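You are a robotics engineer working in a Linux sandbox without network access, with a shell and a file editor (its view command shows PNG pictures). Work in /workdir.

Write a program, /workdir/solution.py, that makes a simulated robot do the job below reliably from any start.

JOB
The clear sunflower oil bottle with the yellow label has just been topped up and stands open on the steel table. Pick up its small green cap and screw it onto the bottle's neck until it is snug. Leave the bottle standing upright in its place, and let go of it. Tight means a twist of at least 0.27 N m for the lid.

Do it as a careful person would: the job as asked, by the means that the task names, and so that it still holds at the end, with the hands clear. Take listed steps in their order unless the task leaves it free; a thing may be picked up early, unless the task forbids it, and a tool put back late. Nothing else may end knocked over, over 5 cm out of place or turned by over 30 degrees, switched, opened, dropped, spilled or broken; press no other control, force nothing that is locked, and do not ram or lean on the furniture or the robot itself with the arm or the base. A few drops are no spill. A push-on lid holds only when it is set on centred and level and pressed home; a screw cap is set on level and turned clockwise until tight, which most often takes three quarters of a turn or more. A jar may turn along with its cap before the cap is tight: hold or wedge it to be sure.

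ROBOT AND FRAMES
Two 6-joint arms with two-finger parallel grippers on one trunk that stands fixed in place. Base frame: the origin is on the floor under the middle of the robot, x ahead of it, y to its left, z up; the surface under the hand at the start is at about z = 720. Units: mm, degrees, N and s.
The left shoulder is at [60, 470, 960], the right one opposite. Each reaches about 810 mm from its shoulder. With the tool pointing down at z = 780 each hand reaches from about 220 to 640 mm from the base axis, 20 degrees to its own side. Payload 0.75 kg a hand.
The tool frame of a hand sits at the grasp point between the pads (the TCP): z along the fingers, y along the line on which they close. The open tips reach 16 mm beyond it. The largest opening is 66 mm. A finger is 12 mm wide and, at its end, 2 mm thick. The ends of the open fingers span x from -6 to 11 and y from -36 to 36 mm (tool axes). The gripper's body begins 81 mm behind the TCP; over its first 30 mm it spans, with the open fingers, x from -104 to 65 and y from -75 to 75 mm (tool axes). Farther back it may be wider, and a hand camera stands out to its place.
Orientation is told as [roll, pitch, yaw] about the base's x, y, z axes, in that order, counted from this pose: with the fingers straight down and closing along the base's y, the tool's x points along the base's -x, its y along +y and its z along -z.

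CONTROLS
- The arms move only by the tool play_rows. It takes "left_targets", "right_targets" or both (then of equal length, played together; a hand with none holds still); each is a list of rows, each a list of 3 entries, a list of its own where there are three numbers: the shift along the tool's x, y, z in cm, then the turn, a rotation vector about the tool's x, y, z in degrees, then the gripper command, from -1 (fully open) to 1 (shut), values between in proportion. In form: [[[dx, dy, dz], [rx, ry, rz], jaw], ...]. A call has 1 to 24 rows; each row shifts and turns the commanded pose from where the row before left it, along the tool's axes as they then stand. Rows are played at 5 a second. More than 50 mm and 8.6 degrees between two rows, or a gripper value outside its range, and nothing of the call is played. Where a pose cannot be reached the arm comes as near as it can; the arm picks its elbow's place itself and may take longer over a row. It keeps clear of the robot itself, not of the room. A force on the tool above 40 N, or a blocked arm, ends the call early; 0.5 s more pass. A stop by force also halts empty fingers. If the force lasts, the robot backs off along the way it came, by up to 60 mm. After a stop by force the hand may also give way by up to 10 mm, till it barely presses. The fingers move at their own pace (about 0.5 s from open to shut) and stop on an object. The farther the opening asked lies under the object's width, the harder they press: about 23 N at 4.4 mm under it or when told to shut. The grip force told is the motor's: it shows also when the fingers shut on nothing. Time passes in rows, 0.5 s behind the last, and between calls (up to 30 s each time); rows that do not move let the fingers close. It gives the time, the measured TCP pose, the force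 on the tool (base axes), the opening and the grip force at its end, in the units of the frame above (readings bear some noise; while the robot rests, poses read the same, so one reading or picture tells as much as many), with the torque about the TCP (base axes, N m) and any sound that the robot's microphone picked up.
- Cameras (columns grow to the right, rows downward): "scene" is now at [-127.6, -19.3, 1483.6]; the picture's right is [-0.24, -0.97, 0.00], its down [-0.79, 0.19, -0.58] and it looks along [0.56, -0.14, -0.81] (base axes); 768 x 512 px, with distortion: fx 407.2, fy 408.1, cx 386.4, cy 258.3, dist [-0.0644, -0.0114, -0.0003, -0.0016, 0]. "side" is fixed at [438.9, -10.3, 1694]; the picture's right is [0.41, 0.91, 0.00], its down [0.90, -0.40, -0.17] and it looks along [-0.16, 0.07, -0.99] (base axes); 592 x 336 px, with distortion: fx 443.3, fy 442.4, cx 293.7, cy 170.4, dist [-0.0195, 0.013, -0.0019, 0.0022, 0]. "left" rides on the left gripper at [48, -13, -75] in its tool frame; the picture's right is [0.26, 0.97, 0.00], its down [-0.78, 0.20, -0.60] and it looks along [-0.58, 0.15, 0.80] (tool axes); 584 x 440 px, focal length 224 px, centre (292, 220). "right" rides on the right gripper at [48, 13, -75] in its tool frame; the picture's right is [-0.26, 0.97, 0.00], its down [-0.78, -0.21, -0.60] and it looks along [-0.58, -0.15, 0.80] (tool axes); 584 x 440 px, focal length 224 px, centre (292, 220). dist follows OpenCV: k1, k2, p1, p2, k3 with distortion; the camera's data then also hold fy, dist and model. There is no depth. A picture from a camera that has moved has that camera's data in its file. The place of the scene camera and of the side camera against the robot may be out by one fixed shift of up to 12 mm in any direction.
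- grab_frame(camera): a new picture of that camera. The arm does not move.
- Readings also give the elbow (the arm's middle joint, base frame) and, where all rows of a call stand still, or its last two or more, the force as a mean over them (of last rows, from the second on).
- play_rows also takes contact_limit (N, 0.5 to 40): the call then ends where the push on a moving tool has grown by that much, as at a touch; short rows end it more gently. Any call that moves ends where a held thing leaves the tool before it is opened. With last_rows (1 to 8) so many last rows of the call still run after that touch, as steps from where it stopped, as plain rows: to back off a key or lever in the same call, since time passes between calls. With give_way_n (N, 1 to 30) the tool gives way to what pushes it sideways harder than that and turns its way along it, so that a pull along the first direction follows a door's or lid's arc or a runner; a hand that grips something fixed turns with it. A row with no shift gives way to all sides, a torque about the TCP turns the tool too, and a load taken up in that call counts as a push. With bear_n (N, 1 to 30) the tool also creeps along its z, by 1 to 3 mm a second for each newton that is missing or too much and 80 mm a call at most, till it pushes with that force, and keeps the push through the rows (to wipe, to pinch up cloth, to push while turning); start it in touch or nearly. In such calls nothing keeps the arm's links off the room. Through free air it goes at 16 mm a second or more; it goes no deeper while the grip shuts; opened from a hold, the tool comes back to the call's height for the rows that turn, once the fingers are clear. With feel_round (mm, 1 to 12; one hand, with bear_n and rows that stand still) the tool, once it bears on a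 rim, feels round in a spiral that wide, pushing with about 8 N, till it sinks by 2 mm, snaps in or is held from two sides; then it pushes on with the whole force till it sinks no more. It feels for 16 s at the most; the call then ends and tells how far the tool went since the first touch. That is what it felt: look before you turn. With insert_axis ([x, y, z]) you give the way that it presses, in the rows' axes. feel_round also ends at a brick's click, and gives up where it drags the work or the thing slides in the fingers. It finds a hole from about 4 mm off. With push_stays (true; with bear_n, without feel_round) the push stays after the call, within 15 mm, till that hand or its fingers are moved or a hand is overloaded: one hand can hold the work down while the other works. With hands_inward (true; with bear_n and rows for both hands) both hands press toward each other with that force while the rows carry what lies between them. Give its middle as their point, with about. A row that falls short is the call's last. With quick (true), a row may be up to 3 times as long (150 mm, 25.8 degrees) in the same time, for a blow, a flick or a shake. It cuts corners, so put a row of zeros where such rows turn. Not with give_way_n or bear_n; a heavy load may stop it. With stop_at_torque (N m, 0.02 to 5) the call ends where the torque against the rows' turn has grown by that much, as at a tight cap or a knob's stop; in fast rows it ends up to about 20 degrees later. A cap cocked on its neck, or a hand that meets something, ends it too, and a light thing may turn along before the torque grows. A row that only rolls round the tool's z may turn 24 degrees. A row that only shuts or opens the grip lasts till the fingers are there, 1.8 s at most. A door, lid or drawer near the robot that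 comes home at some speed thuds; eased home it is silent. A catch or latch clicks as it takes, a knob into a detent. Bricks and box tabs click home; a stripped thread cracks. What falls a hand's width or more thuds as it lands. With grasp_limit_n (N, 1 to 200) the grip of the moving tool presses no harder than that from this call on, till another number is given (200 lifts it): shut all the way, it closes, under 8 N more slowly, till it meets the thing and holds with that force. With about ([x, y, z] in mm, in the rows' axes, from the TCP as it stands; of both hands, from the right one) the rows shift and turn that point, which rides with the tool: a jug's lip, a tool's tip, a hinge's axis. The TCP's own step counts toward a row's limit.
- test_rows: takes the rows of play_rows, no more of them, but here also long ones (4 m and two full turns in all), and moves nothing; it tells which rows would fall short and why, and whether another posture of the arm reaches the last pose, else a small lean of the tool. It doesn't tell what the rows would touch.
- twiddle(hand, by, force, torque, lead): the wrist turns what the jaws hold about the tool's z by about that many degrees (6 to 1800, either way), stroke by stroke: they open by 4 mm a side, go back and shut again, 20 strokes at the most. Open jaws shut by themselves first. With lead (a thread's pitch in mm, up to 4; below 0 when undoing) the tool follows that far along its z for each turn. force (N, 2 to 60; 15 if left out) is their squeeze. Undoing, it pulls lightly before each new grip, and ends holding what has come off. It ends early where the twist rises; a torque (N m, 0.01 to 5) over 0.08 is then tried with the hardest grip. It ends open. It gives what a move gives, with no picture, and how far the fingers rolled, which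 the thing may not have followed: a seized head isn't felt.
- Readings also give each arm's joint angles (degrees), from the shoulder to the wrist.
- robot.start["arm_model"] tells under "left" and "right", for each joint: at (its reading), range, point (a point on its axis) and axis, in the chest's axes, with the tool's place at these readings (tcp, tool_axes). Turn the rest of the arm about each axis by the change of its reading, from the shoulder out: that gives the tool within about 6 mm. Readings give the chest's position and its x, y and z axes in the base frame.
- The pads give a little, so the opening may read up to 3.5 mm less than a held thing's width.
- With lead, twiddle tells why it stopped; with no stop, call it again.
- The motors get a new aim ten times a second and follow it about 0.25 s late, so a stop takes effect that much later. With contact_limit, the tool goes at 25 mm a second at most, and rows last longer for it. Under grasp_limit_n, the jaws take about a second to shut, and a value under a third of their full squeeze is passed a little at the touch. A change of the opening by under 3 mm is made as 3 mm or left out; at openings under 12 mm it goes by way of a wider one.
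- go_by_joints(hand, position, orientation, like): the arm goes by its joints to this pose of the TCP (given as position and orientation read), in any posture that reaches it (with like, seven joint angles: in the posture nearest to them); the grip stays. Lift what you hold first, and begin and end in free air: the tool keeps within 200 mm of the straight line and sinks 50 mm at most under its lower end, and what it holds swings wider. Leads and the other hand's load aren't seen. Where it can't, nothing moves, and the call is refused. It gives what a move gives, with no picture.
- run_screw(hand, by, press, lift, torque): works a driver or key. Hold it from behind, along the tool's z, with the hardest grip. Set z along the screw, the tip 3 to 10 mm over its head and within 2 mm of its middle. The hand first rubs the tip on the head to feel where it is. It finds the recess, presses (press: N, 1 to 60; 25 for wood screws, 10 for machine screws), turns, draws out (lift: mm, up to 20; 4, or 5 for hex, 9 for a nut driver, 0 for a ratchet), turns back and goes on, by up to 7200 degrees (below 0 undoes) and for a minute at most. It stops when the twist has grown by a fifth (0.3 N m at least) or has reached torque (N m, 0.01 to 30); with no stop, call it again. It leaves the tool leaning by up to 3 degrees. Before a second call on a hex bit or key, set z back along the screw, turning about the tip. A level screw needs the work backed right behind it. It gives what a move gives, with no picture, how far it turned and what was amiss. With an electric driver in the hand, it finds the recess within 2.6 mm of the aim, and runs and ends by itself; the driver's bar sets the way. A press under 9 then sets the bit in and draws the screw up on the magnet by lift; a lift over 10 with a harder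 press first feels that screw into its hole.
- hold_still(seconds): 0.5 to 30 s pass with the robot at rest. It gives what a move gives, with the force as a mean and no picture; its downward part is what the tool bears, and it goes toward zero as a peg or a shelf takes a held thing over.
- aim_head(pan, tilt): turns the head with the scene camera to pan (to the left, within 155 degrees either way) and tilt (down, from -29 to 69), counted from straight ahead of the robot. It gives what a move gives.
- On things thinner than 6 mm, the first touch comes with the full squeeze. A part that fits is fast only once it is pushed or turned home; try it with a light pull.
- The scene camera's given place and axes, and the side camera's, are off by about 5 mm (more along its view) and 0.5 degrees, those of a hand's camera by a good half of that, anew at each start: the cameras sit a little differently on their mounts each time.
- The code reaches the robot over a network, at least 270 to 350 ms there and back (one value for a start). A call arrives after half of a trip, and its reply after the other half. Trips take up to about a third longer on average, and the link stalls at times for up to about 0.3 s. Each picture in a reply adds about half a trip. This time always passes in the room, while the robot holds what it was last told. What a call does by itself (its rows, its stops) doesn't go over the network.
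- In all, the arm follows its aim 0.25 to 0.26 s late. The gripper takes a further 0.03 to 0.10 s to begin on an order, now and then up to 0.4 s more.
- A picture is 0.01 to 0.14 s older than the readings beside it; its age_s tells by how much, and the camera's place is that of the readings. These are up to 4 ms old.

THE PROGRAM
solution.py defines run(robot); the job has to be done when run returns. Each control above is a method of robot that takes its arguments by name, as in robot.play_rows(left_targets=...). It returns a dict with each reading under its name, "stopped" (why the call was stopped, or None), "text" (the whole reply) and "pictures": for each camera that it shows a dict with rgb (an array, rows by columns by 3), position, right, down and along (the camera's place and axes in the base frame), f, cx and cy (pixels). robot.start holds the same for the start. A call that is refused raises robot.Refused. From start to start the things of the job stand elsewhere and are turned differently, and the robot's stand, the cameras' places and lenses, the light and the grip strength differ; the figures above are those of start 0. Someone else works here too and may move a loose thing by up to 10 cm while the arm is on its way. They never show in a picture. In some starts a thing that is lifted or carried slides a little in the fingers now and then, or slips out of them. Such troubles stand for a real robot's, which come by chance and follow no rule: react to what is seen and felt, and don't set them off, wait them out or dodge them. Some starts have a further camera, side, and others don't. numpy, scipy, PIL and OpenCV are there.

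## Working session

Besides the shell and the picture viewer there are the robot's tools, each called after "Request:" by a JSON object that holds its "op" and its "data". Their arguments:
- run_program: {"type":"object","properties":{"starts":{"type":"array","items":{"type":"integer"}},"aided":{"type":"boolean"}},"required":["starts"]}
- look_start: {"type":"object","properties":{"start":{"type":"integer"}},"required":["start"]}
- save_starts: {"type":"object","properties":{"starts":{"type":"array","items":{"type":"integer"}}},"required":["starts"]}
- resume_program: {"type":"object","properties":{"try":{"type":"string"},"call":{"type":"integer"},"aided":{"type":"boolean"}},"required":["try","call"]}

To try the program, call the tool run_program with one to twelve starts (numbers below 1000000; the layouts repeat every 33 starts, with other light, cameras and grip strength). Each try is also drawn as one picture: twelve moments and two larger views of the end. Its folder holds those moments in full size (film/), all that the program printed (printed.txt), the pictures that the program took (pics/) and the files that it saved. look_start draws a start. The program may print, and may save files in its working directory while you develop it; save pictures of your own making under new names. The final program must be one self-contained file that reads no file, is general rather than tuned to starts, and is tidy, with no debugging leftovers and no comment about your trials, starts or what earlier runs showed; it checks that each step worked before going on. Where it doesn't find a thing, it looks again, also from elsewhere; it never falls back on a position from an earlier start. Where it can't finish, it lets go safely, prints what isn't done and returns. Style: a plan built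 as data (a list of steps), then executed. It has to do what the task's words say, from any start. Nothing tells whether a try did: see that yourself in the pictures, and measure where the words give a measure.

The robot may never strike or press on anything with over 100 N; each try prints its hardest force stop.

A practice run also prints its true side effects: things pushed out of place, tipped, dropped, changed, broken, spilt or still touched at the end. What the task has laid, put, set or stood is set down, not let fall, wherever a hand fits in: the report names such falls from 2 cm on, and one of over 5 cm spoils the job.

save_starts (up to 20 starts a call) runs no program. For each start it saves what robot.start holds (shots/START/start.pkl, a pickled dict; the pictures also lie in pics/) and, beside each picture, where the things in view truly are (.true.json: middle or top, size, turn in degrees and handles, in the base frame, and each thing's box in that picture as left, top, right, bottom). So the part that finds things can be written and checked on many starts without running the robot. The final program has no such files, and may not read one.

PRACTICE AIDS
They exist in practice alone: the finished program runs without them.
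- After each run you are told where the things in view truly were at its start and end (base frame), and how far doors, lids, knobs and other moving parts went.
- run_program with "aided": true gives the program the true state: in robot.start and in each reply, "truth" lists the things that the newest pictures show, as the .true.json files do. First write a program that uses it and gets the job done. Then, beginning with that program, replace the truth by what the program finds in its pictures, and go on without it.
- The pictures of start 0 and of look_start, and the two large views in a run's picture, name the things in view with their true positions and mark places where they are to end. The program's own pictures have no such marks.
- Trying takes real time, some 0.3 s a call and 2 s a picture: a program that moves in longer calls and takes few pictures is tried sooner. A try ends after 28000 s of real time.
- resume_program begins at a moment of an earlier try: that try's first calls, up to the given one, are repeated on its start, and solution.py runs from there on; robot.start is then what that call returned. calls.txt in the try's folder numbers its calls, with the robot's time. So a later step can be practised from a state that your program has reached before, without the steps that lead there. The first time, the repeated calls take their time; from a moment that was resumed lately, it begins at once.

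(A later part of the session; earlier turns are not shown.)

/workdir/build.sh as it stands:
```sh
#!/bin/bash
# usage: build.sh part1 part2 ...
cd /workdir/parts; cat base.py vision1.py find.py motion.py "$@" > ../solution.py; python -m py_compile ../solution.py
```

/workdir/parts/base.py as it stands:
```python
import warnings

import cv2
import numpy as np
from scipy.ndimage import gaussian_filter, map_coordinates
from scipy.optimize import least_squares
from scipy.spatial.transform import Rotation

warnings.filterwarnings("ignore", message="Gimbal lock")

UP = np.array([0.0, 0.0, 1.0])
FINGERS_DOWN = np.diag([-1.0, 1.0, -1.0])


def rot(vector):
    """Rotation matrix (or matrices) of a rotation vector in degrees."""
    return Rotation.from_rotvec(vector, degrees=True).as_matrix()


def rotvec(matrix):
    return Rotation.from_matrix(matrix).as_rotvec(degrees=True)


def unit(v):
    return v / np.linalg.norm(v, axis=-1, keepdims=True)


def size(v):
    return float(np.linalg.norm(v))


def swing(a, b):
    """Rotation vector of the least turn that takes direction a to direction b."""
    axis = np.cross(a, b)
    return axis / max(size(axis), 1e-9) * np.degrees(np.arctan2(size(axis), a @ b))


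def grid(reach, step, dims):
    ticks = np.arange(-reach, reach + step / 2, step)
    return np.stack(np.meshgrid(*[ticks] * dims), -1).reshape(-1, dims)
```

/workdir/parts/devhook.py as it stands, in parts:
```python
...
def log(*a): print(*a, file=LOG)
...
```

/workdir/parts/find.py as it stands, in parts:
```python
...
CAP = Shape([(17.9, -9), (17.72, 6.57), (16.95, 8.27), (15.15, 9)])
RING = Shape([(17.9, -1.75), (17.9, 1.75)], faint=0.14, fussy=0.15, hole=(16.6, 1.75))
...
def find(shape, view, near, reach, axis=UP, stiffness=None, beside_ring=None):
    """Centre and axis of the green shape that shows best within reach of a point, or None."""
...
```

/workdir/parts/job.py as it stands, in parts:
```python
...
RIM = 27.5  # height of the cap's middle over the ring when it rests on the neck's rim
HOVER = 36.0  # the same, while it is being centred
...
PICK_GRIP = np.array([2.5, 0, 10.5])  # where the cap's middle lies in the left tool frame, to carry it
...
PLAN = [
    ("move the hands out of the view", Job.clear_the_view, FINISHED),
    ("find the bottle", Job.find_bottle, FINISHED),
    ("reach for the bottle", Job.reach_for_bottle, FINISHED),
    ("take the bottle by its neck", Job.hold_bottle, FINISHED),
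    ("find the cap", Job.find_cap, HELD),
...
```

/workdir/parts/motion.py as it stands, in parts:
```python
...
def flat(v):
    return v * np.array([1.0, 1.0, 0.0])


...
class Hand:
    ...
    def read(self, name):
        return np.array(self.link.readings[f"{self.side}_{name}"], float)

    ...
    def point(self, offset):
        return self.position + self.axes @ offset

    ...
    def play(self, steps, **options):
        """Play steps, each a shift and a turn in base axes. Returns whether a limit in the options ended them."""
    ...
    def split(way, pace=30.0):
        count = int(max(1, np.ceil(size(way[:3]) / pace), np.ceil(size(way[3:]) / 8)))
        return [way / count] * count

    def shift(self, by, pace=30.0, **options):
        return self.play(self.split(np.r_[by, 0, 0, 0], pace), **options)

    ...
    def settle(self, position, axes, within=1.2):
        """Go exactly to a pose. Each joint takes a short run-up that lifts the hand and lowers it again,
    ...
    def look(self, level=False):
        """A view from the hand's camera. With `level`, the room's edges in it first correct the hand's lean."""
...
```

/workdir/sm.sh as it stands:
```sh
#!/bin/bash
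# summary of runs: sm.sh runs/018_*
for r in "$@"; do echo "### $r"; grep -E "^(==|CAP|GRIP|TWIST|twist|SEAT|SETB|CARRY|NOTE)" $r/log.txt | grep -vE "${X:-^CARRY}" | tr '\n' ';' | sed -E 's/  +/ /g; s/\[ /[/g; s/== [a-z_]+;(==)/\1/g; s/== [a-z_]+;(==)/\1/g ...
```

```bash
cd /workdir; for s in 12 19 21 0 11 4; do echo "## $s $(grep -E ' r p.*gap 3' runs/019_start$s/log.txt | head -1 | grep -oE 'gap [0-9./]*')"; sed -n '/== screw_cap/,/== withdraw_left/p' runs/019_start$s/log.txt | python -c "
import sys,re
o=''
for l in sys.stdin:
    if l.startswith('twist'): o+=l.split()[1]+' '
    elif l.startswith(('NOTE','SETB')): o+='\n'+l.strip()[:40]+': '
    elif '_right_' in l:
        t={x[0]:x for x in eval(re.search(r'pkl (\[.*\])',l)[1])}
        o+='[bot %d rel %d tilt %d] '%(t['sun'][2],(t['lid'][2]-t['sun'][2])%360,t['sun'][3])
print(o)"; done; grep -h TEXT runs/019_*/log.txt | grep -iE "crack|sound|strip" | head -3; X='^(CARRY|twist|TWIST|NOTE|SEAT)' ./sm.sh runs/019_* | cut -c1-700
```

```text
## 12 gap 33.7/24.3
0.11 0.32 0.31 0.38 0.41 0.48 0.48 
NOTE press 0 pull -0.0: [bot -153 rel 56 tilt 0] 0.48 0.50 0.59 0.53 0.52 0.58 [bot -154 rel 48 tilt 0] 
NOTE press 15 pull -9.6: [bot -154 rel 48 tilt 0] 0.57 0.59 0.63 0.60 0.62 0.61 [bot -162 rel 46 tilt 0] 
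NOTE press 15 pull -15.9: [bot -162 rel 46 tilt 0] 0.57 0.65 0.70 0.41 0.53 0.56 [bot -164 rel 46 tilt 0] 
## 19 gap 33.2/24.8
0.24 0.52 
NOTE press 0 pull -1.2: [bot -3 rel 276 tilt 0] 0.45 0.58 0.57 0.59 0.59 0.60 [bot -4 rel 268 tilt 0] 
NOTE press 15 pull -11.0: [bot -4 rel 268 tilt 1] 0.53 0.68 0.67 0.68 0.70 0.64 [bot -12 rel 268 tilt 0] 
NOTE press 15 pull -18.3: [bot -12 rel 268 tilt 0] 0.56 0.71 0.83 0.86 0.79 0.88 [bot -14 rel 267 tilt 0] 
## 21 gap 31.7/24.3
-0.03 0.33 0.46 0.53 
NOTE press 0 pull 1.0: [bot -38 rel 310 tilt 0] 0.56 0.54 0.56 0.56 0.59 0.57 [bot -43 rel 306 tilt 1] 
NOTE press 15 pull -7.8: [bot -43 rel 306 tilt 1] 0.43 0.50 0.47 0.61 0.62 0.58 [bot -49 rel 303 tilt 1] 
NOTE press 15 pull -15.0: [bot -49 rel 304 tilt 0] 0.55 0.59 0.76 0.44 0.55 0.55 [bot -55 rel 301 tilt 0] 
## 0 gap 32.6/23.2
0.19 0.37 0.22 0.30 0.28 0.31 0.32 
NOTE press 0 pull -0.9: [bot 13 rel 255 tilt 0] 0.28 0.29 0.33 0.42 0.42 0.29 [bot 2 rel 256 tilt 0] 
NOTE press 15 pull -10.7: [bot 3 rel 255 tilt 0] 0.19 0.41 0.48 0.51 0.55 0.54 [bot 0 rel 251 tilt 0] 
NOTE press 15 pull -20.0: [bot 0 rel 251 tilt 0] 0.39 0.57 0.56 0.58 0.60 0.63 [bot -3 rel 246 tilt 0] 0.38 0.53 
NOTE press 0 pull -16.2: [bot -9 rel 247 tilt 0] 0.50 0.46 0.52 0.59 0.63 0.61 [bot -12 rel 246 tilt 1] 
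NOTE press 15 pull -27.4: [bot -12 rel 247 tilt 1] 0.48 0.57 0.64 0.57 0.57 0.56 [bot -20 rel 246 tilt 1] 
SETBACK stopped in row 3 (right hand): t: 0.14 0.47 0.48 0.48 0.36 0.49 0.48 
NOTE press 0 pull -0.9: [bot -31 rel 246 tilt 1] 0.48 0.49 0.58 0.41 0.61 0.54 [bot -40 rel 246 tilt 0] 
NOTE press 15 pull -11.7: [bot -40 rel 247 tilt 0] 0.58 0.68 0.64 0.71 0.72 0.79 [bot -42 rel 246 tilt 0] 
NOTE press 15 pull -19.9: [bot -42 rel 246 tilt 0] 0.61 0.80 0.78 0.79 0.84 0.87 [bot -44 rel 246 tilt 0] 
## 11 gap 32.5/27.2
0.08 0.33 0.43 0.52 
NOTE press 0 pull -0.2: [bot 30 rel 228 tilt 0] 0.44 0.52 0.54 0.53 0.56 0.57 [bot 28 rel 222 tilt 0] 
NOTE press 15 pull -11.5: [bot 28 rel 222 tilt 0] 0.46 0.56 0.56 0.66 0.63 0.63 [bot 25 rel 218 tilt 0] 
NOTE press 15 pull -18.2: [bot 24 rel 219 tilt 0] 0.55 0.55 0.64 0.63 0.65 0.66 [bot 18 rel 218 tilt 0] 
## 4 gap 32.3/33.0
0.04 0.39 0.51 
NOTE press 0 pull -0.7: [bot 179 rel 87 tilt 0] 0.45 0.56 0.58 0.55 0.61 0.59 [bot 178 rel 79 tilt 1] 
NOTE press 15 pull -11.5: [bot 178 rel 79 tilt 1] 0.55 0.74 0.81 0.79 0.77 0.79 [bot 170 rel 79 tilt 1] 
NOTE press 15 pull -18.3: [bot 170 rel 79 tilt 0] 0.62 0.83 0.89 0.91 1.09 1.11 [bot 165 rel 78 tilt 0] 
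### runs/019_start0
== bring_bottle
== set_cap_on;CAP off [1.1 -6.7 47.3] turn [-0. 0. 0.];CAP off [-0.4 0.2 37.7] turn [1.2 -0.6];CAP off [-0.7 -0.4 18.1] turn [1.4 -0.6];CAP off [-0.4 -0.5 16.5] turn [0.8 0.1]
== screw_cap;GRIP off [1.1 -1.8 16.3 1.4];GRIP off [1.2 0.2 -0.9 0.3];SETBACK stopped in row 3 (right hand): the force on the tool passed its limit at 40 N (the readings are from after the stop); the commanded pose is now the measured one
== screw_cap;GRIP off [-7.3 3.5 17.6 0.3];GRIP off [0.9 0.8 0.5 0.1]
== withdraw_right;
### runs/019_start11
== bring_bottle
== set_cap_on;CAP off [9.8 -2.4 49.3] turn [0. 0. -0.];CAP off [1. 2. 36.4] turn [1.7 0.];CAP off [1.3 1. 35.7] turn [-0.1 -0.];CAP off [-0.7 0.2 35.6] turn [-0.3 0.3];CAP off [-0.7 -0.8 20.8] turn [0.4 0.2];CAP off [-0.6 -0.8 16.6] turn [0. 0.7]
== screw_cap;GRIP off [-3.1 -1.7 8. 1.2];GRIP off [-0.9 -0.8 -1. 0.3]
== withdraw_right;
### runs/019_start12
== bring_bottle
== set_cap_on;CAP off [11.2 -2. 52.4] turn [0. 0. -0.];CAP off [-6.6 -7.5 31.6] turn [0. 0. -0.];CAP off [0.9 0.5 34.9] turn [0.1 6.7];CAP off [-0.7 1.4 36.8] turn [-0.4 1.];CAP off [-1.1 0.8 27.3] turn [0.1 0.5];CAP off [0.4 0.2 37.5] turn [0. 0.8];CAP off [-0.6 -1.2 27.8] turn [0.5 0.8];CAP off [0. -1.5 37.4] turn [1.7 -1.6];CAP off [1.1 1.1 36.4] turn [-1.3 1.9];CAP off [0.7 -0.4 28. ] turn [0. 0.6];CAP off [0.3 0.3 32.8] turn [-0.4 -1.];CAP off [1.3 -1.3 27.5] turn [-0.6 -0.7];CAP off [0.3 1.8 35.7] turn [0.5 0.6];CAP off [-0.8 0.3 21.6] turn [0.4 0.4];CAP off [-0.7 -0.7 16.6] turn [1.4 -0.3]
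== screw_cap;GRIP off [-1.6 -0.2 5.5 3.2];GRIP off [-0.5 0.5 -1. 0.5]
== withdraw_right;
### runs/019_start19
== bring_bottle
== set_cap_on;CAP off [-10.2 -13.2 41.9] turn [0. 0. -0.];CAP off [-0.4 0.4 37.2] turn [0.8 -0.2];CAP off [-1.5 -0.2 20.8] turn [1.1 -0.3];CAP off [-0.2 -0.2 16.2] turn [1.2 0.]
== screw_cap;GRIP off [2.1 -1.1 13. 1.5];GRIP off [0.5 0.6 0.2 0.1]
== withdraw_right;
### runs/019_start21
== bring_bottle
== set_cap_on;CAP off [-7.5 6.4 43.3] turn [0. -0. 0.];CAP off [1.2 0.9 37.8] turn [0.9 -1.6];CAP off [-0.5 0.8 36.5] turn [-0.2 0.6];CAP off [-1.6 0.3 27.2] turn [0.7 0.2];CAP off [0.3 0.2 35.1] turn [-0.5 -0.2];CAP off [-0.2 -0.7 21.1] turn [-0.6 -0.2];CAP off [0.3 0.2 15.7] turn [0.5 -0.2]
== screw_cap;GRIP off [-1.3 -3.3 16.4 0.8];GRIP off [0.1 -1.4 1.7 0.4]
== withdraw_right;
### runs/019_start4
== bring_bottle
== set_cap_on;CAP off [-6.3 -4.5 46.6] turn [0. -0. 0.];CAP off [0.5 0. 35.3] turn [2.6 -2.5];CAP off [-0.5 0.9 35.2] turn [0.2 -0.2];CAP off [-0.1 0.4 18.7] turn [-0.7 0.1];CAP off [0.6 0.9 15.4] turn [0.5 -0.2]
== screw_cap;GRIP off [2.2 -0.9 0.3 2.8];GRIP off [-0.7 -0. 0.9 0.7]
== withdraw_right;
```

```bash
cd /workdir && cat > parts/exp11.py <<'EOF'

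def set_cap_on(self):
    hand = self.left; rng = np.random.default_rng(1)
    st = dict(c=self.ring + 46 * UP, p=hand.position)
    def see(label):
        view = self.right.look()
        self.ring = (find(RING, view, self.ring, 10) or [self.ring])[0]
        f = find(CAP, view, st['c'] + hand.position - st['p'], 45, UP, stiffness=0.15, beside_ring=self.ring)
        if f is None:
            log('NOTE none'); return st['c'] + hand.position - st['p'] - self.ring, np.zeros(3)
        st['c'], st['p'] = f[0], hand.position
        off = f[0] - self.ring; turn = swing(f[1], UP) * (off[2] < 42 and size(flat(off)) < 8)
        if label: log('NOTE', label, off, turn[:2], 'F', hand.read('force'))
        return off, turn
    off, turn = see('')
    for k in range(6):
        a = k * 2.4; aim = 2.0 * np.array([np.cos(a), np.sin(a), 0])
        for _ in range(4):
            axes = rot(turn) @ hand.axes
            hand.settle(hand.point(PICK_GRIP) - off + aim + HOVER * UP - axes @ PICK_GRIP, axes, within=1.5)
            off, turn = see('')
            if size(flat(off) - aim) < 1.5 and size(turn) < 2.5 and off[2] < 42: break
        hand.shift((RIM - 4 - off[2]) * UP, pace=1.5)
        off, turn = see('landed')
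        t0 = self.link.readings['time_s']
        hand.play([hand.STILL] * 2, bear_n=(5, 8)[k % 2], feel_round=(3, 3, 5)[k % 3], insert_axis=(-UP @ hand.axes).tolist())
        log('NOTE felt %.1f s' % (self.link.readings['time_s'] - t0), self.link.readings['stopped'])
        off, turn = see('after')
        hand.shift((HOVER + 3 - off[2]) * UP, pace=4)
        off, turn = see('lifted')
    raise SystemExit
_run = run
PLAN[9] = (PLAN[9][0], set_cap_on, PLAN[9][2])
def run(robot):
    try: _run(robot)
    except SystemExit: pass
EOF
./build.sh devhook.py job.py exp11.py
```

```text
(no output)
```

Request:
{"op": "run_program", "data": {"starts": [12,6,4], "aided": true}}

```text
start 12: the program ran to its end; ended at 315 s after 136 calls; force stops 0; side effects: oil was pushed out of place; oil is still touched; picture: runs/020_start12/film.png
truly, at the start (base frame, mm): lid middle [510.0, 80.0, 729.0], turned -90.0 degrees; sunflower oil bottle middle [363.0, -123.0, 856.0], turned -155.0 degrees
truly, at the end (base frame, mm): lid middle [357.0, 94.0, 1004.0], turned 171.0 degrees; sunflower oil bottle middle [356.0, 100.0, 857.0], turned -144.0 degrees; kitchen scale tare button middle [664.0, -55.0, 739.0], slid to -0.0 (shut 0.0, open 2.0)
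truly, parts that move: right table drawer slides from 0 (shut) to 380 (open) mm: 0 at the start, 0 to 0 on the way, 0 at the end; kitchen scale tare button slides from 0 (shut) to 2 (open) mm: -0 at the start, -0 to -0 on the way, -0 at the end; middle table drawer slides from 0 (shut) to 380 (open) mm: 0 at the start, 0 to 0 on the way, 0 at the end; press plate turns from 0 (shut) to 112 (open) degrees: -0 at the start, -0 to -0 on the way, -0 at the end

start 6: the program ran to its end; ended at 286 s after 128 calls; force stops 0; side effects: oil was pushed out of place; oil is still touched; picture: runs/020_start6/film.png
truly, at the start (base frame, mm): lid middle [410.0, 130.0, 729.0], turned -90.0 degrees; sunflower oil bottle middle [346.0, -137.0, 856.0], turned 155.0 degrees
truly, at the end (base frame, mm): lid middle [321.0, 54.0, 1003.0], turned 172.0 degrees; sunflower oil bottle middle [310.0, 55.0, 857.0], turned 170.0 degrees; kitchen scale tare button middle [564.0, -5.0, 739.0], slid to -0.0 (shut 0.0, open 2.0); kitchen scale middle [650.0, 50.0, 729.0], turned -90.0 degrees
truly, parts that move: right table drawer slides from 0 (shut) to 380 (open) mm: 0 at the start, 0 to 0 on the way, 0 at the end; kitchen scale tare button slides from 0 (shut) to 2 (open) mm: -0 at the start, -0 to -0 on the way, -0 at the end; middle table drawer slides from 0 (shut) to 380 (open) mm: 0 at the start, 0 to 0 on the way, 0 at the end; press plate turns from 0 (shut) to 112 (open) degrees: -0 at the start, -0 to -0 on the way, -0 at the end

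start 4: the program ran to its end; ended at 318 s after 131 calls; force stops 0; side effects: oil is still touched; picture: runs/020_start4/film.png
truly, at the start (base frame, mm): lid middle [410.0, 80.0, 729.0], turned -90.0 degrees; sunflower oil bottle middle [312.0, -49.0, 856.0], turned 172.0 degrees
truly, at the end (base frame, mm): lid middle [318.0, 47.0, 1003.0], turned 177.0 degrees; sunflower oil bottle middle [310.0, 51.0, 857.0], turned 179.0 degrees; kitchen scale tare button middle [564.0, -55.0, 739.0], slid to -0.0 (shut 0.0, open 2.0); kitchen scale middle [650.0, 0.0, 729.0], turned -90.0 degrees
truly, parts that move: kitchen scale tare button slides from 0 (shut) to 2 (open) mm: -0 at the start, -0 to -0 on the way, -0 at the end; middle table drawer slides from 0 (shut) to 380 (open) mm: 0 at the start, 0 to 0 on the way, 0 at the end; press plate turns from 0 (shut) to 112 (open) degrees: -0 at the start, -0 to -0 on the way, -0 at the end
```

```bash
cd /workdir; for s in 12 6 4; do echo "## $s"; grep -E "^(NOTE|SETB)" runs/020_start$s/log.txt | sed -E 's/  +/ /g; s/\[ /[/g; s/NOTE //' | cut -c1-230; done
```

```text
## 12
landed [1.6 -0.9 27.5] [0.9 -0.7] F [12.6 -9.9 18.9]
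felt 11.2 s stopped in row 2 (left hand): it sank and bears again, or is held from two sides; the commanded pose is now the measured one
after [1.3 1.3 22.7] [-10.6 7.1] F [1.7 -1. 2.8]
lifted [1.1 2.6 33.3] [16.4 -15.3] F [-9. 9.1 -8.8]
landed [-2.4 -0.4 27.7] [0.8 -0.4] F [9.6 -13.1 20.7]
felt 9.3 s stopped in row 2 (left hand): it sank and bears again, or is held from two sides; the commanded pose is now the measured one
after [-0.8 -0.7 17.3] [-1.7 3.6] F [1.4 -1.8 1.7]
lifted [0.3 1.9 35.8] [-2.8 3.7] F [-9.8 12.1 -8.8]
landed [0.1 -5.1 27.6] [1.1 -0.4] F [10.5 -14.2 20.1]
felt 17.1 s stopped in row 2 (left hand): it sank and bears again, or is held from two sides; the commanded pose is now the measured one
after [1.1 0.9 16.6] [4.4 -5.9] F [2.1 -2.1 3.8]
lifted [1.3 2.2 35.6] [3.4 -5.4] F [-9.6 12.5 -9. ]
landed [-0.1 -0. 23.2] [1.5 -1.9] F [3.6 -4.2 6.7]
felt 18.6 s None
after [-0.4 -0.6 16.3] [1. -1.5] F [-3.9 5.1 10.8]
lifted [-0.4 0.7 19. ] [0. -1.4] F [-9.5 14. -7.3]
landed [-2.5 -1.5 26.7] [0.7 -1.2] F [8. -11.7 17.3]
felt 7.4 s stopped in row 2 (left hand): it sank and bears again, or is held from two sides; the commanded pose is now the measured one
after [-1.3 -0.5 20.4] [-6.5 12.8] F [-1.8 2.4 0.2]
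lifted [-3. -0.6 32.4] [7.7 0.3] F [-6.3 9.8 -9.3]
landed [2.9 -2.8 28.2] [-0.7 -1.1] F [12.4 -13.7 20. ]
felt 17.9 s None
after [3.4 -2. 28.8] [-0.2 0.3] F [-0.2 6.7 8.6]
lifted [-1. -5. 28.8] [-1.5 -1.9] F [-14.3 19.1 -6.4]
## 6
landed [2.5 -0.5 27.7] [-0.2 0.7] F [10.4 -13. 19.1]
felt 9.4 s stopped in row 2 (left hand): it sank and bears again, or is held from two sides; the commanded pose is now the measured one
after [-0. 0.7 15.9] [0.5 -0.2] F [-10.4 15.4 -11.2]
lifted [0.1 0.3 37.7] [1. -0.2] F [-10. 14.2 -9.3]
landed [-1.2 1.3 27.6] [-0.2 0.7] F [9. -11.6 19.1]
felt 6.5 s stopped in row 2 (left hand): it sank and bears again, or is held from two sides; the commanded pose is now the measured one
after [-0.4 0.1 16.3] [0.4 -0.3] F [-9.2 14.7 -11.2]
lifted [0.4 0.2 37.1] [1. -0.1] F [-9.1 14.7 -8.6]
landed [-0.1 -3.8 27.4] [-0.5 0.3] F [8.8 -12.3 19.7]
felt 9.3 s stopped in row 2 (left hand): it sank and bears again, or is held from two sides; the commanded pose is now the measured one
after [-0.5 0.1 16.5] [0.3 -0.1] F [-10.2 16.3 -10.4]
lifted [-0.4 0.5 36.7] [0.6 -0.2] F [-8. 14.1 -8.5]
landed [-0.2 -0.2 21.2] [-0.3 0.5] F [5.4 -6.6 7.3]
felt 18.5 s None
after [-0.1 0.1 16. ] [0.1 -0.2] F [-1.3 2.5 10.6]
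lifted [-0.7 0.3 19.3] [-0.8 -0.4] F [-8.6 14.1 -8.8]
landed [-2.1 -0.5 27.3] [-0.2 0.8] F [7.5 -10.4 17.1]
felt 8.5 s stopped in row 2 (left hand): it sank and bears again, or is held from two sides; the commanded pose is now the measured one
after [-1.7 -1.1 19.9] [-8.4 13.1] F [-3.7 6.8 -3.7]
none
none
landed [-4.2 -8.5 29.7] [0. 0.] F [7.6 -10.6 21. ]
felt 17.8 s None
after [8.2 0.7 27.4] [0. 0.] F [-13.8 17.8 7.6]
lifted [8.5 -0.5 27.4] [0. 0.] F [-12.8 19.2 -5. ]
## 4
landed [2.7 -0.7 27.5] [-0.7 0.5] F [8.3 -11.7 19.8]
felt 10.3 s stopped in row 2 (left hand): it sank and bears again, or is held from two sides; the commanded pose is now the measured one
after [0.4 0.6 15.6] [0.6 -0.3] F [-4.2 7.8 -5.8]
lifted [-0.2 0.7 36.1] [0.7 -0.4] F [-7. 10.8 -8. ]
landed [-0.4 0.5 23.4] [-0.9 -0.3] F [2.5 -2.9 6.1]
felt 18.8 s None
after [0.2 0.3 15.7] [-0. -0.2] F [-5.7 10.7 7.8]
lifted [0.1 0.8 23.7] [-0.4 -1.3] F [-10.7 16.4 -7.5]
landed [0.8 -2.9 27.2] [-1. 0.7] F [3.1 -4.1 7.3]
felt 10.0 s stopped in row 2 (left hand): it sank and bears again, or is held from two sides; the commanded pose is now the measured one
after [0.2 0.7 16. ] [-0.2 -0.3] F [-9. 15.2 -9.6]
lifted [-0. 1.8 32.5] [-0.1 -0.6] F [-3.9 9.2 -8.3]
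landed [1.5 0.8 27.4] [-0.3 0.7] F [7.3 -11.7 18.8]
felt 6.4 s stopped in row 2 (left hand): it sank and bears again, or is held from two sides; the commanded pose is now the measured one
after [0.7 1.1 15.3] [-0.1 -0.8] F [-4. 6.3 -5.2]
lifted [0.2 1.6 32.5] [-0.2 -1.2] F [-4.3 8.9 -7.8]
landed [-1.5 -2.1 27.4] [-0.8 0.8] F [7.1 -12.6 19. ]
felt 16.2 s stopped in row 2 (left hand): it sank and bears again, or is held from two sides; the commanded pose is now the measured one
after [0.8 1.6 15.4] [-0.1 -0.3] F [-8.3 15.7 -11.2]
lifted [0.2 0.4 38.3] [0.6 -0.3] F [-6.5 12.9 -8.4]
landed [2.4 -2.4 27.1] [-0.3 0.3] F [6.8 -11.3 16.5]
felt 17.9 s None
after [5.3 -2.4 27.2] [1.4 0. ] F [2.7 -8.1 27.6]
lifted [5.9 -3.1 27.1] [0.2 -0.8] F [-11.5 16. 0.8]
```

```bash
cd /workdir && cat build.sh && wc -l parts/*.py && cat parts/job.py
```

```text
#!/bin/bash
# usage: build.sh part1 part2 ...
cd /workdir/parts; cat base.py vision1.py find.py motion.py "$@" > ../solution.py; python -m py_compile ../solution.py
   42 parts/base.py
   38 parts/devhook.py
   19 parts/devresume.py
   22 parts/exp1.py
   16 parts/exp10.py
   36 parts/exp11.py
   20 parts/exp2.py
   27 parts/exp3.py
   30 parts/exp4.py
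   63 parts/exp5.py
   23 parts/exp6.py
   13 parts/exp7.py
   18 parts/exp8.py
    8 parts/exp9.py
   79 parts/find.py
  431 parts/job.py
  416 parts/job_v1.py
   27 parts/kin0.py
  210 parts/motion.py
   67 parts/motion0.py
  219 parts/vision1.py
 1824 total


SNUG = 0.5  # N m as read at the wrist, which includes the wrist's own friction
LEAST_TWIST = 0.38  # N m as read: what must be reached where a grip slips before SNUG
ROLL_LIMIT = 163.0
RIM = 27.5  # height of the cap's middle over the ring when it rests on the neck's rim
HOVER = 36.0  # the same, while it is being centred
SKIM = 10.0  # height at which the bottle is carried
MOST_PULL = 20.0  # N as read while lifting, which includes the joints' friction
STIFFNESS = 0.5  # N for each millimetre that the right hand trails its command

PARK = {"left": (np.array([310.0, 340, 1120]), downward(-25)), "right": (np.array([310.0, -340, 1120]), downward(0))}
SIDE_POSTURE = [70, 20, 0, 120, 35, -60, 160]
NECK_GRIP = np.array([10.5, 0, 7])  # where the ring lies in the right tool frame
PICK_GRIP = np.array([2.5, 0, 10.5])  # where the cap's middle lies in the left tool frame, to carry it
SCREW_GRIP = np.array([0.5, 0, 12.5])  # the same, to turn it
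GRIPPER_BODY = np.array([[x, y, z] for x in (-104, -20, 65) for y in (-75, 0, 75) for z in (-81, -111)]
                        + [[x, y, z] for x in (-50, 50) for y in (-50, 50) for z in (-20, -160, -220)], float)

LOOSE, HELD, ON_NECK, TIGHT, FINISHED = range(5)  # how far the cap has got


class Job:
    """The right hand holds the bottle by its neck, the left one handles the cap.

    The left hand can point straight down over the neck only near its own shoulder, so the right
    hand stands the bottle there for the capping and puts it back afterwards."""

    def __init__(self, robot):
        self.link = Link(robot)
        self.left, self.right = Hand(self.link, "left"), Hand(self.link, "right")
        self.stage = LOOSE
        self.edge = None  # x of the table's front edge
        self.ring = None  # middle of the neck's ring
        self.home = None  # the same where the bottle belongs
        self.standing = True  # whether the bottle stands on its own
        self.cap = None  # middle of the cap where it last lay on the table
        self.cap_axis = None  # the held cap's axis in the left tool frame
        self.twist = 0.0  # the most that the cap has borne

    # Looking

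    def clear_the_view(self):
        for hand in (self.left, self.right):
            hand.move(*PARK[hand.side], pace=45)

    def scene_views(self):
        """Views of the table from the head, first straight ahead and then to the sides."""
        for pan, tilt in ((0, 52), (-15, 46), (15, 58)):
            self.link.call("aim_head", pan=pan, tilt=tilt)
            yield View(self.link.picture("scene"))
        if "side" in self.link.robot.start["pictures"]:
            yield View(self.link.picture("side"))

    def find_bottle(self):
        for view in self.scene_views():
            foot = spot_bottle(view)
            if foot is not None:
                self.ring = foot + RING_HEIGHT * UP
                self.edge = self.edge or spot_table_edge(view, foot[0]) or foot[0] - 45
                return
        raise Setback("the bottle is not to be seen", back_to=Job.clear_the_view)

    def see_neck(self, near, reach, level=True):
        """Middle of the ring as the right camera sees it, or None."""
        for _ in range(2):
            found = find(RING if self.stage < ON_NECK else CLOSURE, self.right.look(level), near, reach)
            if found:
                return found[0]
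        return None

    def follow_bottle(self):
        """Take the bottle's place from its oil in the right camera. Returns how far that is from the old place."""
        foot = spot_bottle(self.right.look(level=True))
        if foot is None:
            self.withdraw_right()
            raise Setback("the bottle is not where it was", back_to=Job.find_bottle)
        moved = flat(foot - self.ring)
        self.ring = self.ring + moved
        return size(moved)

    def locate_neck(self):
        """Update the ring's place. Returns whether the ring itself was seen, and not only the oil."""
        ring = self.see_neck(self.ring, 40)
        if ring is None:
            self.follow_bottle()
        else:
            self.ring = ring
        return ring is not None

    # The bottle

    def neck_axes(self, ring):
        return sideways(bearing_of(ring - self.right.shoulder) - 20)

    def reach_for_bottle(self):
        hand, axes = self.right, self.neck_axes(self.ring)
        hand.swing_to(self.ring - 100 * axes[:, 2] + 135 * UP, axes, SIDE_POSTURE)
        for height in (65, 10):
            for _ in range(3):
                if self.follow_bottle() < 35:
                    break
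                axes = self.neck_axes(self.ring)
                hand.move(flat(self.ring - 100 * axes[:, 2]) + hand.position[2] * UP, axes)
            hand.move(self.ring - 90 * axes[:, 2] + height * UP, axes)

    def hold_bottle(self):
        """Centre the open jaws on the neck of the standing bottle and shut them, unless they hold it already."""
        hand = self.right
        if self.standing and hand.holds:
            return
        self.stand_bottle()
        for attempt in range(8):
            seen = self.locate_neck()
            axes = self.neck_axes(self.ring)
            off = (self.ring - hand.point(NECK_GRIP)) @ axes
            if seen and (np.abs(off) < np.array([1.5, 2, 2.5]) * (1 if attempt < 4 else 2)).all():
                hand.grip(0)
                break
            stand_off = 45 * (not seen or off[2] > 60 or abs(off[1]) > 12)
            if stand_off and off[2] < 35:
                hand.shift(-45 * hand.axes[:, 2])
            hand.settle(self.ring - axes @ NECK_GRIP - stand_off * axes[:, 2], axes, within=3 if stand_off else 1.5)
        if not hand.holds:
            raise Setback("the right hand has not got the bottle's neck")
        if self.home is None:
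            self.home = self.ring

    def stand_bottle(self):
        """Lower the bottle onto the table if it is carried, and open the jaws."""
        hand = self.right
        if not self.standing:
            if hand.holds:
                hand.lower_to_touch(50)
            self.standing = True
            self.ring = flat(hand.point(NECK_GRIP)) + self.ring[2] * UP
        hand.open()

    def move_bottle(self, spot, within):
        """Stand the bottle at a spot and leave the jaws around its neck."""
        for slack in (1, 1.5, 2, 2.5):
            if self.standing and size(flat(spot - self.ring)) < slack * within:
                return
            self.hold_bottle()
            self.skim_bottle(spot)
            self.stand_bottle()
            self.locate_neck()
        raise Setback("the bottle does not get to its spot")

    def skim_bottle(self, spot):
        """Carry the bottle just over the table, as long as it stays put in the fingers.

        The full bottle is all that the arm can lift: far from the shoulder the table keeps a little of its weight."""
        hand, rest, in_hand = self.right, self.ring[2], NECK_GRIP
        self.standing = False
        hand.shift(30 * UP, pace=10)
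        sag = self.neck_axes(self.ring).T @ hand.axes
        for _ in range(30):
            ring = self.see_neck(hand.point(in_hand), 40, level=False)
            if ring is not None:
                in_hand = (ring - hand.position) @ hand.axes
            log('CARRY in_hand', in_hand, 'lift %.1f' % (hand.point(in_hand)[2] - rest), ring is not None)
            if not hand.holds or in_hand[0] < 0 or not -4 < in_hand[2] < 14:
                raise Setback("the bottle has slid in the fingers")
            ring, spare = hand.point(in_hand), (MOST_PULL - hand.pull) / STIFFNESS
            way, rise = flat(spot - ring), min(rest + SKIM - ring[2], spare)
            if size(way) < 4:
                return
            step = way * min(1, 40 / size(way)) * (rise < 8)
            axes = self.neck_axes(ring + step) @ sag
            hand.move(ring + step + rise * UP - axes @ in_hand, axes, pace=10)

    def put_bottle_back(self):
        self.stand_bottle()
        self.move_bottle(self.home, within=8)

    def withdraw_right(self):
        hand = self.right
        self.stand_bottle()
        hand.shift(-80 * hand.axes[:, 2] + 25 * UP, pace=15)
        hand.shift((TABLE + 400 - hand.position[2]) * UP)

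    # The cap on the table

    def lobby(self, height):
        """A place for the left hand to wait, over the free front of the table."""
        return np.array([self.edge + 110, 300, height])

    def park_left(self):
        hand = self.left
        if hand.position[2] < TABLE + 340:
            hand.move(self.lobby(hand.position[2]), hand.axes)
        hand.move(*PARK["left"])

    def cap_views(self):
        yield from self.scene_views()
        for position, bearing in (([310, 200, 1100], -60), ([330, 300, 1100], 0), ([310, 200, 1100], -130)):
            self.left.move(np.array(position, float), downward(bearing, 10))
            yield self.left.look()

    def find_cap(self):
        self.left.open()
        self.park_left()
        for view in self.cap_views():
            for place in spot_caps(view):
                if place[0] > self.edge - 60 and size(flat(place - self.left.shoulder)) < 760:
                    self.cap = place
                    return
        raise Setback("the cap is not to be seen")

    def pick_axes(self):
        """Fingers down, or leaning outward as far as the arm needs to reach the cap."""
        way = flat(self.cap - self.left.shoulder)
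        return downward(bearing_of(way), np.degrees(np.arcsin(np.clip((size(way) - 550) / 200, 0, 0.75))))

    def room_for_pick(self, ring):
        """Least gap that the left hand keeps to the bottle and the right hand on its way to the cap."""
        axes = self.pick_axes()
        above = self.cap - 110 * axes[:, 2]
        way = np.r_[np.linspace(self.lobby(above[2]), above, 8), [self.cap]]
        body = (way[:, None] + GRIPPER_BODY @ axes.T).reshape(-1, 3)
        back = -self.neck_axes(ring)[:, 2]
        return min(np.linalg.norm(flat(body - ring - distance * back), axis=1).min() - radius
                   for distance, radius in ((0, 52), (120, 80), (220, 60)))

    def make_room(self):
        """Stand the bottle aside if it is in the way of the left hand."""
        if self.standing and self.room_for_pick(self.ring) > 25:
            return
        spots = [np.array([x, y, self.ring[2]]) for x in np.arange(max(self.edge + 70, 300), self.edge + 250, 20)
                 for y in np.arange(-260, 100, 20)]
        for spot in sorted(spots, key=lambda s: size(s - self.ring)):
            if 390 < size(flat(spot - self.right.shoulder)) < 690 and self.room_for_pick(spot) > 40:
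                self.park_left()
                self.move_bottle(spot, within=12)
                return
        raise Setback("there is no room to reach the cap")

    def pick_cap(self):
        hand, axes = self.left, self.pick_axes()
        above = self.cap - 110 * axes[:, 2]
        hand.move(self.lobby(hand.position[2]), axes)
        hand.move(self.lobby(above[2] + 20), axes)
        hand.move(above + 15 * UP, axes, pace=20)
        for attempt in range(8):
            view = hand.look()
            found = find(CAP, view, self.cap, 40)
            if found is None:
                hand.shift(-80 * axes[:, 2] * (attempt > 0))
                raise Setback("the cap is not where it was", back_to=Job.find_cap)
            if attempt == 1:
                hand.level_by((find(CAP, view, found[0], 10, stiffness=0.05) or found)[1], view)
                found = find(CAP, view, self.cap, 40) or found
            self.cap = found[0]
            off = (self.cap - hand.point(PICK_GRIP)) @ axes
            if (np.abs(off) < np.array([2, 3, 2]) * (1 if attempt < 5 else 1.7)).all():
                hand.grip(0)
                break
            stand_off = 45 if off[2] > 70 or abs(off[1]) > 12 else 0
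            hand.settle(self.cap - axes @ PICK_GRIP - stand_off * axes[:, 2], axes, within=3 if stand_off else 1.8)
        self.stage, self.cap_axis = HELD, UP @ axes
        hand.move(self.cap - 110 * axes[:, 2], axes, pace=20)
        self.check_cap_held()
        hand.move(self.lobby(above[2]), axes)
        self.check_cap_held()

    def check_cap_held(self):
        if not self.left.holds:
            self.stage = LOOSE
            raise Setback("the cap is not in the left hand", back_to=Job.find_cap)

    # Capping

    def bring_bottle(self):
        """Stand the bottle where the left hand can point straight down onto its neck, and hold it there."""
        shoulder = self.left.shoulder
        x = max(self.edge + 65, 300)
        y = shoulder[1] - np.sqrt(max(480 ** 2 - (x - shoulder[0]) ** 2, 0))
        self.move_bottle(np.array([x, y, self.ring[2]]), within=15)
        self.hold_bottle()

    def bring_cap(self):
        """Hold the cap level over the neck, with the fingers to either side of the right camera's view."""
        hand, height = self.left, TABLE + RING_HEIGHT
        axes = downward(bearing_of(-self.right.axes[:, 2]))
        axes = rot(swing(axes @ self.cap_axis, UP)) @ axes
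        for position, turn in ((self.lobby(height + 100), hand.axes), (flat(self.ring) + (height + 100) * UP, axes)):
            self.check_cap_held()
            hand.move(position, turn)
        self.check_cap_held()
        hand.settle(flat(self.ring) + (height + 46) * UP - axes @ PICK_GRIP, axes, within=3)

    def set_cap_on(self):
        """Centre and level the cap by the right camera and lower it, till it has slipped over the thread."""
        hand, centre, axis, lowered = self.left, self.ring + 46 * UP, UP, False
        aim = 0.8 * unit(flat(hand.shoulder - self.ring))  # the hand strays outward on its way down
        for attempt in range(20):
            view = self.right.look()
            self.check_cap_held()
            self.ring = (find(RING, view, self.ring, 10) or [self.ring])[0]
            found = find(CAP, view, centre, 45, axis, stiffness=0.15, beside_ring=self.ring)
            if found is None:
                log('CAP none')
                hand.shift(-6 * UP, pace=2)
                continue
            (centre, axis), before = found, hand.position
            off = centre - self.ring
            close = off[2] < 42 and size(flat(off)) < 8
            turn = swing(axis, UP) * close
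            log('CAP off', off, 'turn', turn)
            if close and off[2] < SEATED + 3 and size(turn) < 5:
                self.stage = ON_NECK
                hand.shift(6 * UP)
                return
            if close and off[2] < RIM - 3 and size(turn) < 4:
                hand.shift((SEATED - 1 - off[2]) * UP, pace=1.5)
            elif close and not lowered and size(flat(off) - aim) < 1 + 0.06 * attempt and size(turn) < 2.5:
                hand.shift((RIM - 7 - off[2]) * UP, pace=1.5)
                lowered = True
            else:
                if lowered:
                    aim = np.clip(aim - 0.4 * flat(off), -2, 2)
                axes = rot(turn) @ hand.axes
                hand.settle(hand.point(PICK_GRIP) - off + aim + HOVER * UP - axes @ PICK_GRIP, axes, within=1.0)
                axis, lowered = UP, False
            centre = centre + hand.position - before
        raise Setback("the cap does not go onto the neck")

    def grip_cap(self):
        """Wind the open left hand back, centre it upright on the cap and shut it."""
        hand = self.left
        hand.open()
        cap = hand.point(SCREW_GRIP)
        hand.shift(25 * UP)
        hand.move(cap + 30 * UP, hand.upright)
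        hand.roll(-ROLL_LIMIT - hand.roll_angle)
        for attempt in range(7):
            found = find(CLOSURE, hand.look(level=attempt < 2), cap - SEATED * UP, 25)
            if found is None:
                hand.shift(10 * UP)
                continue
            cap = found[0] + SEATED * UP
            off = np.r_[(cap - hand.point(SCREW_GRIP)) @ hand.upright, size(swing(hand.axes[:, 2], -UP))]
            log('GRIP off', off)
            if (np.abs(off) < np.array([2, 2.5, 2.5, 2]) * (1 if attempt < 4 else 1.5)).all():
                hand.grip(0)
                break
            place = cap - hand.upright @ SCREW_GRIP + 16 * UP * (size(off[:2]) > 9)
            hand.settle(place, hand.upright, within=1.8)
        if not hand.holds:
            raise Setback("the left hand has not got the cap on the neck")

    def screw_cap(self):
        hand = self.left
        for _ in range(4):
            self.grip_cap()
            hand.shift(-3 * UP)
            while hand.roll_angle < ROLL_LIMIT - 20 and hand.holds:
                stopped = hand.roll(min(160, ROLL_LIMIT - 14 - hand.roll_angle), pace=7, stop_at_torque=0.15)
                log('TWIST %.2f at %.0f' % (hand.twist, hand.roll_angle))
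                if (stopped or hand.twist > 0.18) and self.tighten():
                    self.stage = TIGHT
                    return
        raise Setback("the cap does not get tight")

    def tighten(self):
        """Turn on in small steps, each read at rest. Returns whether the cap bore the twist that makes it tight."""
        hand, self.twist = self.left, 0.0
        for _ in range(7):
            hand.roll(2)
            self.twist = max(self.twist, hand.twist)
            log('twist %.2f at %.0f' % (hand.twist, hand.roll_angle))
            if self.twist > SNUG:
                break
        return self.twist > LEAST_TWIST

    def withdraw_left(self):
        hand = self.left
        if hand.holds:
            hand.roll(-1.5)
            hand.shift(6 * UP)
        hand.open()
        hand.shift(max(TABLE + 360 - hand.position[2], 0) * UP, pace=15)
        hand.roll(-hand.roll_angle)
        self.park_left()

    def check_seat(self):
        view = self.right.look()
        found = find(CAP, view, self.ring + SEATED * UP, 15, stiffness=0.15, beside_ring=self.ring)
        log('SEAT', found and (found[0] - self.ring, swing(found[1], UP)))


# Each step: its name, what it does, and the cap's stage from which on it is no longer needed.
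PLAN = [
    ("move the hands out of the view", Job.clear_the_view, FINISHED),
    ("find the bottle", Job.find_bottle, FINISHED),
    ("reach for the bottle", Job.reach_for_bottle, FINISHED),
    ("take the bottle by its neck", Job.hold_bottle, FINISHED),
    ("find the cap", Job.find_cap, HELD),
    ("make room to reach the cap", Job.make_room, HELD),
    ("pick up the cap", Job.pick_cap, HELD),
    ("stand the bottle between the hands", Job.bring_bottle, ON_NECK),
    ("bring the cap over the neck", Job.bring_cap, ON_NECK),
    ("set the cap on the neck", Job.set_cap_on, ON_NECK),
    ("screw the cap tight", Job.screw_cap, TIGHT),
    ("take the left hand away", Job.withdraw_left, FINISHED),
    ("check the cap's seat", Job.check_seat, FINISHED),
    ("put the bottle back in its place", Job.put_bottle_back, FINISHED),
    ("let go of the bottle", Job.withdraw_right, FINISHED),
]


def run(robot):
    job, actions = Job(robot), [action for _, action, _ in PLAN]
    index, setbacks = 0, 0
    while index < len(PLAN):
        name, action, until = PLAN[index]
        tag(action.__name__)
        try:
            if job.stage < until:
                action(job)
            index += 1
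        except Setback as setback:
            print(f"{name}: {setback}")
            log('SETBACK', setback)
            setbacks += 1
            if setbacks > 6:
                print("Not done: " + "; ".join(name for name, _, _ in PLAN[index:]))
                return
            index = actions.index(setback.back_to or action)
    print(f"Done: the cap took {job.twist:.2f} N m.")
```

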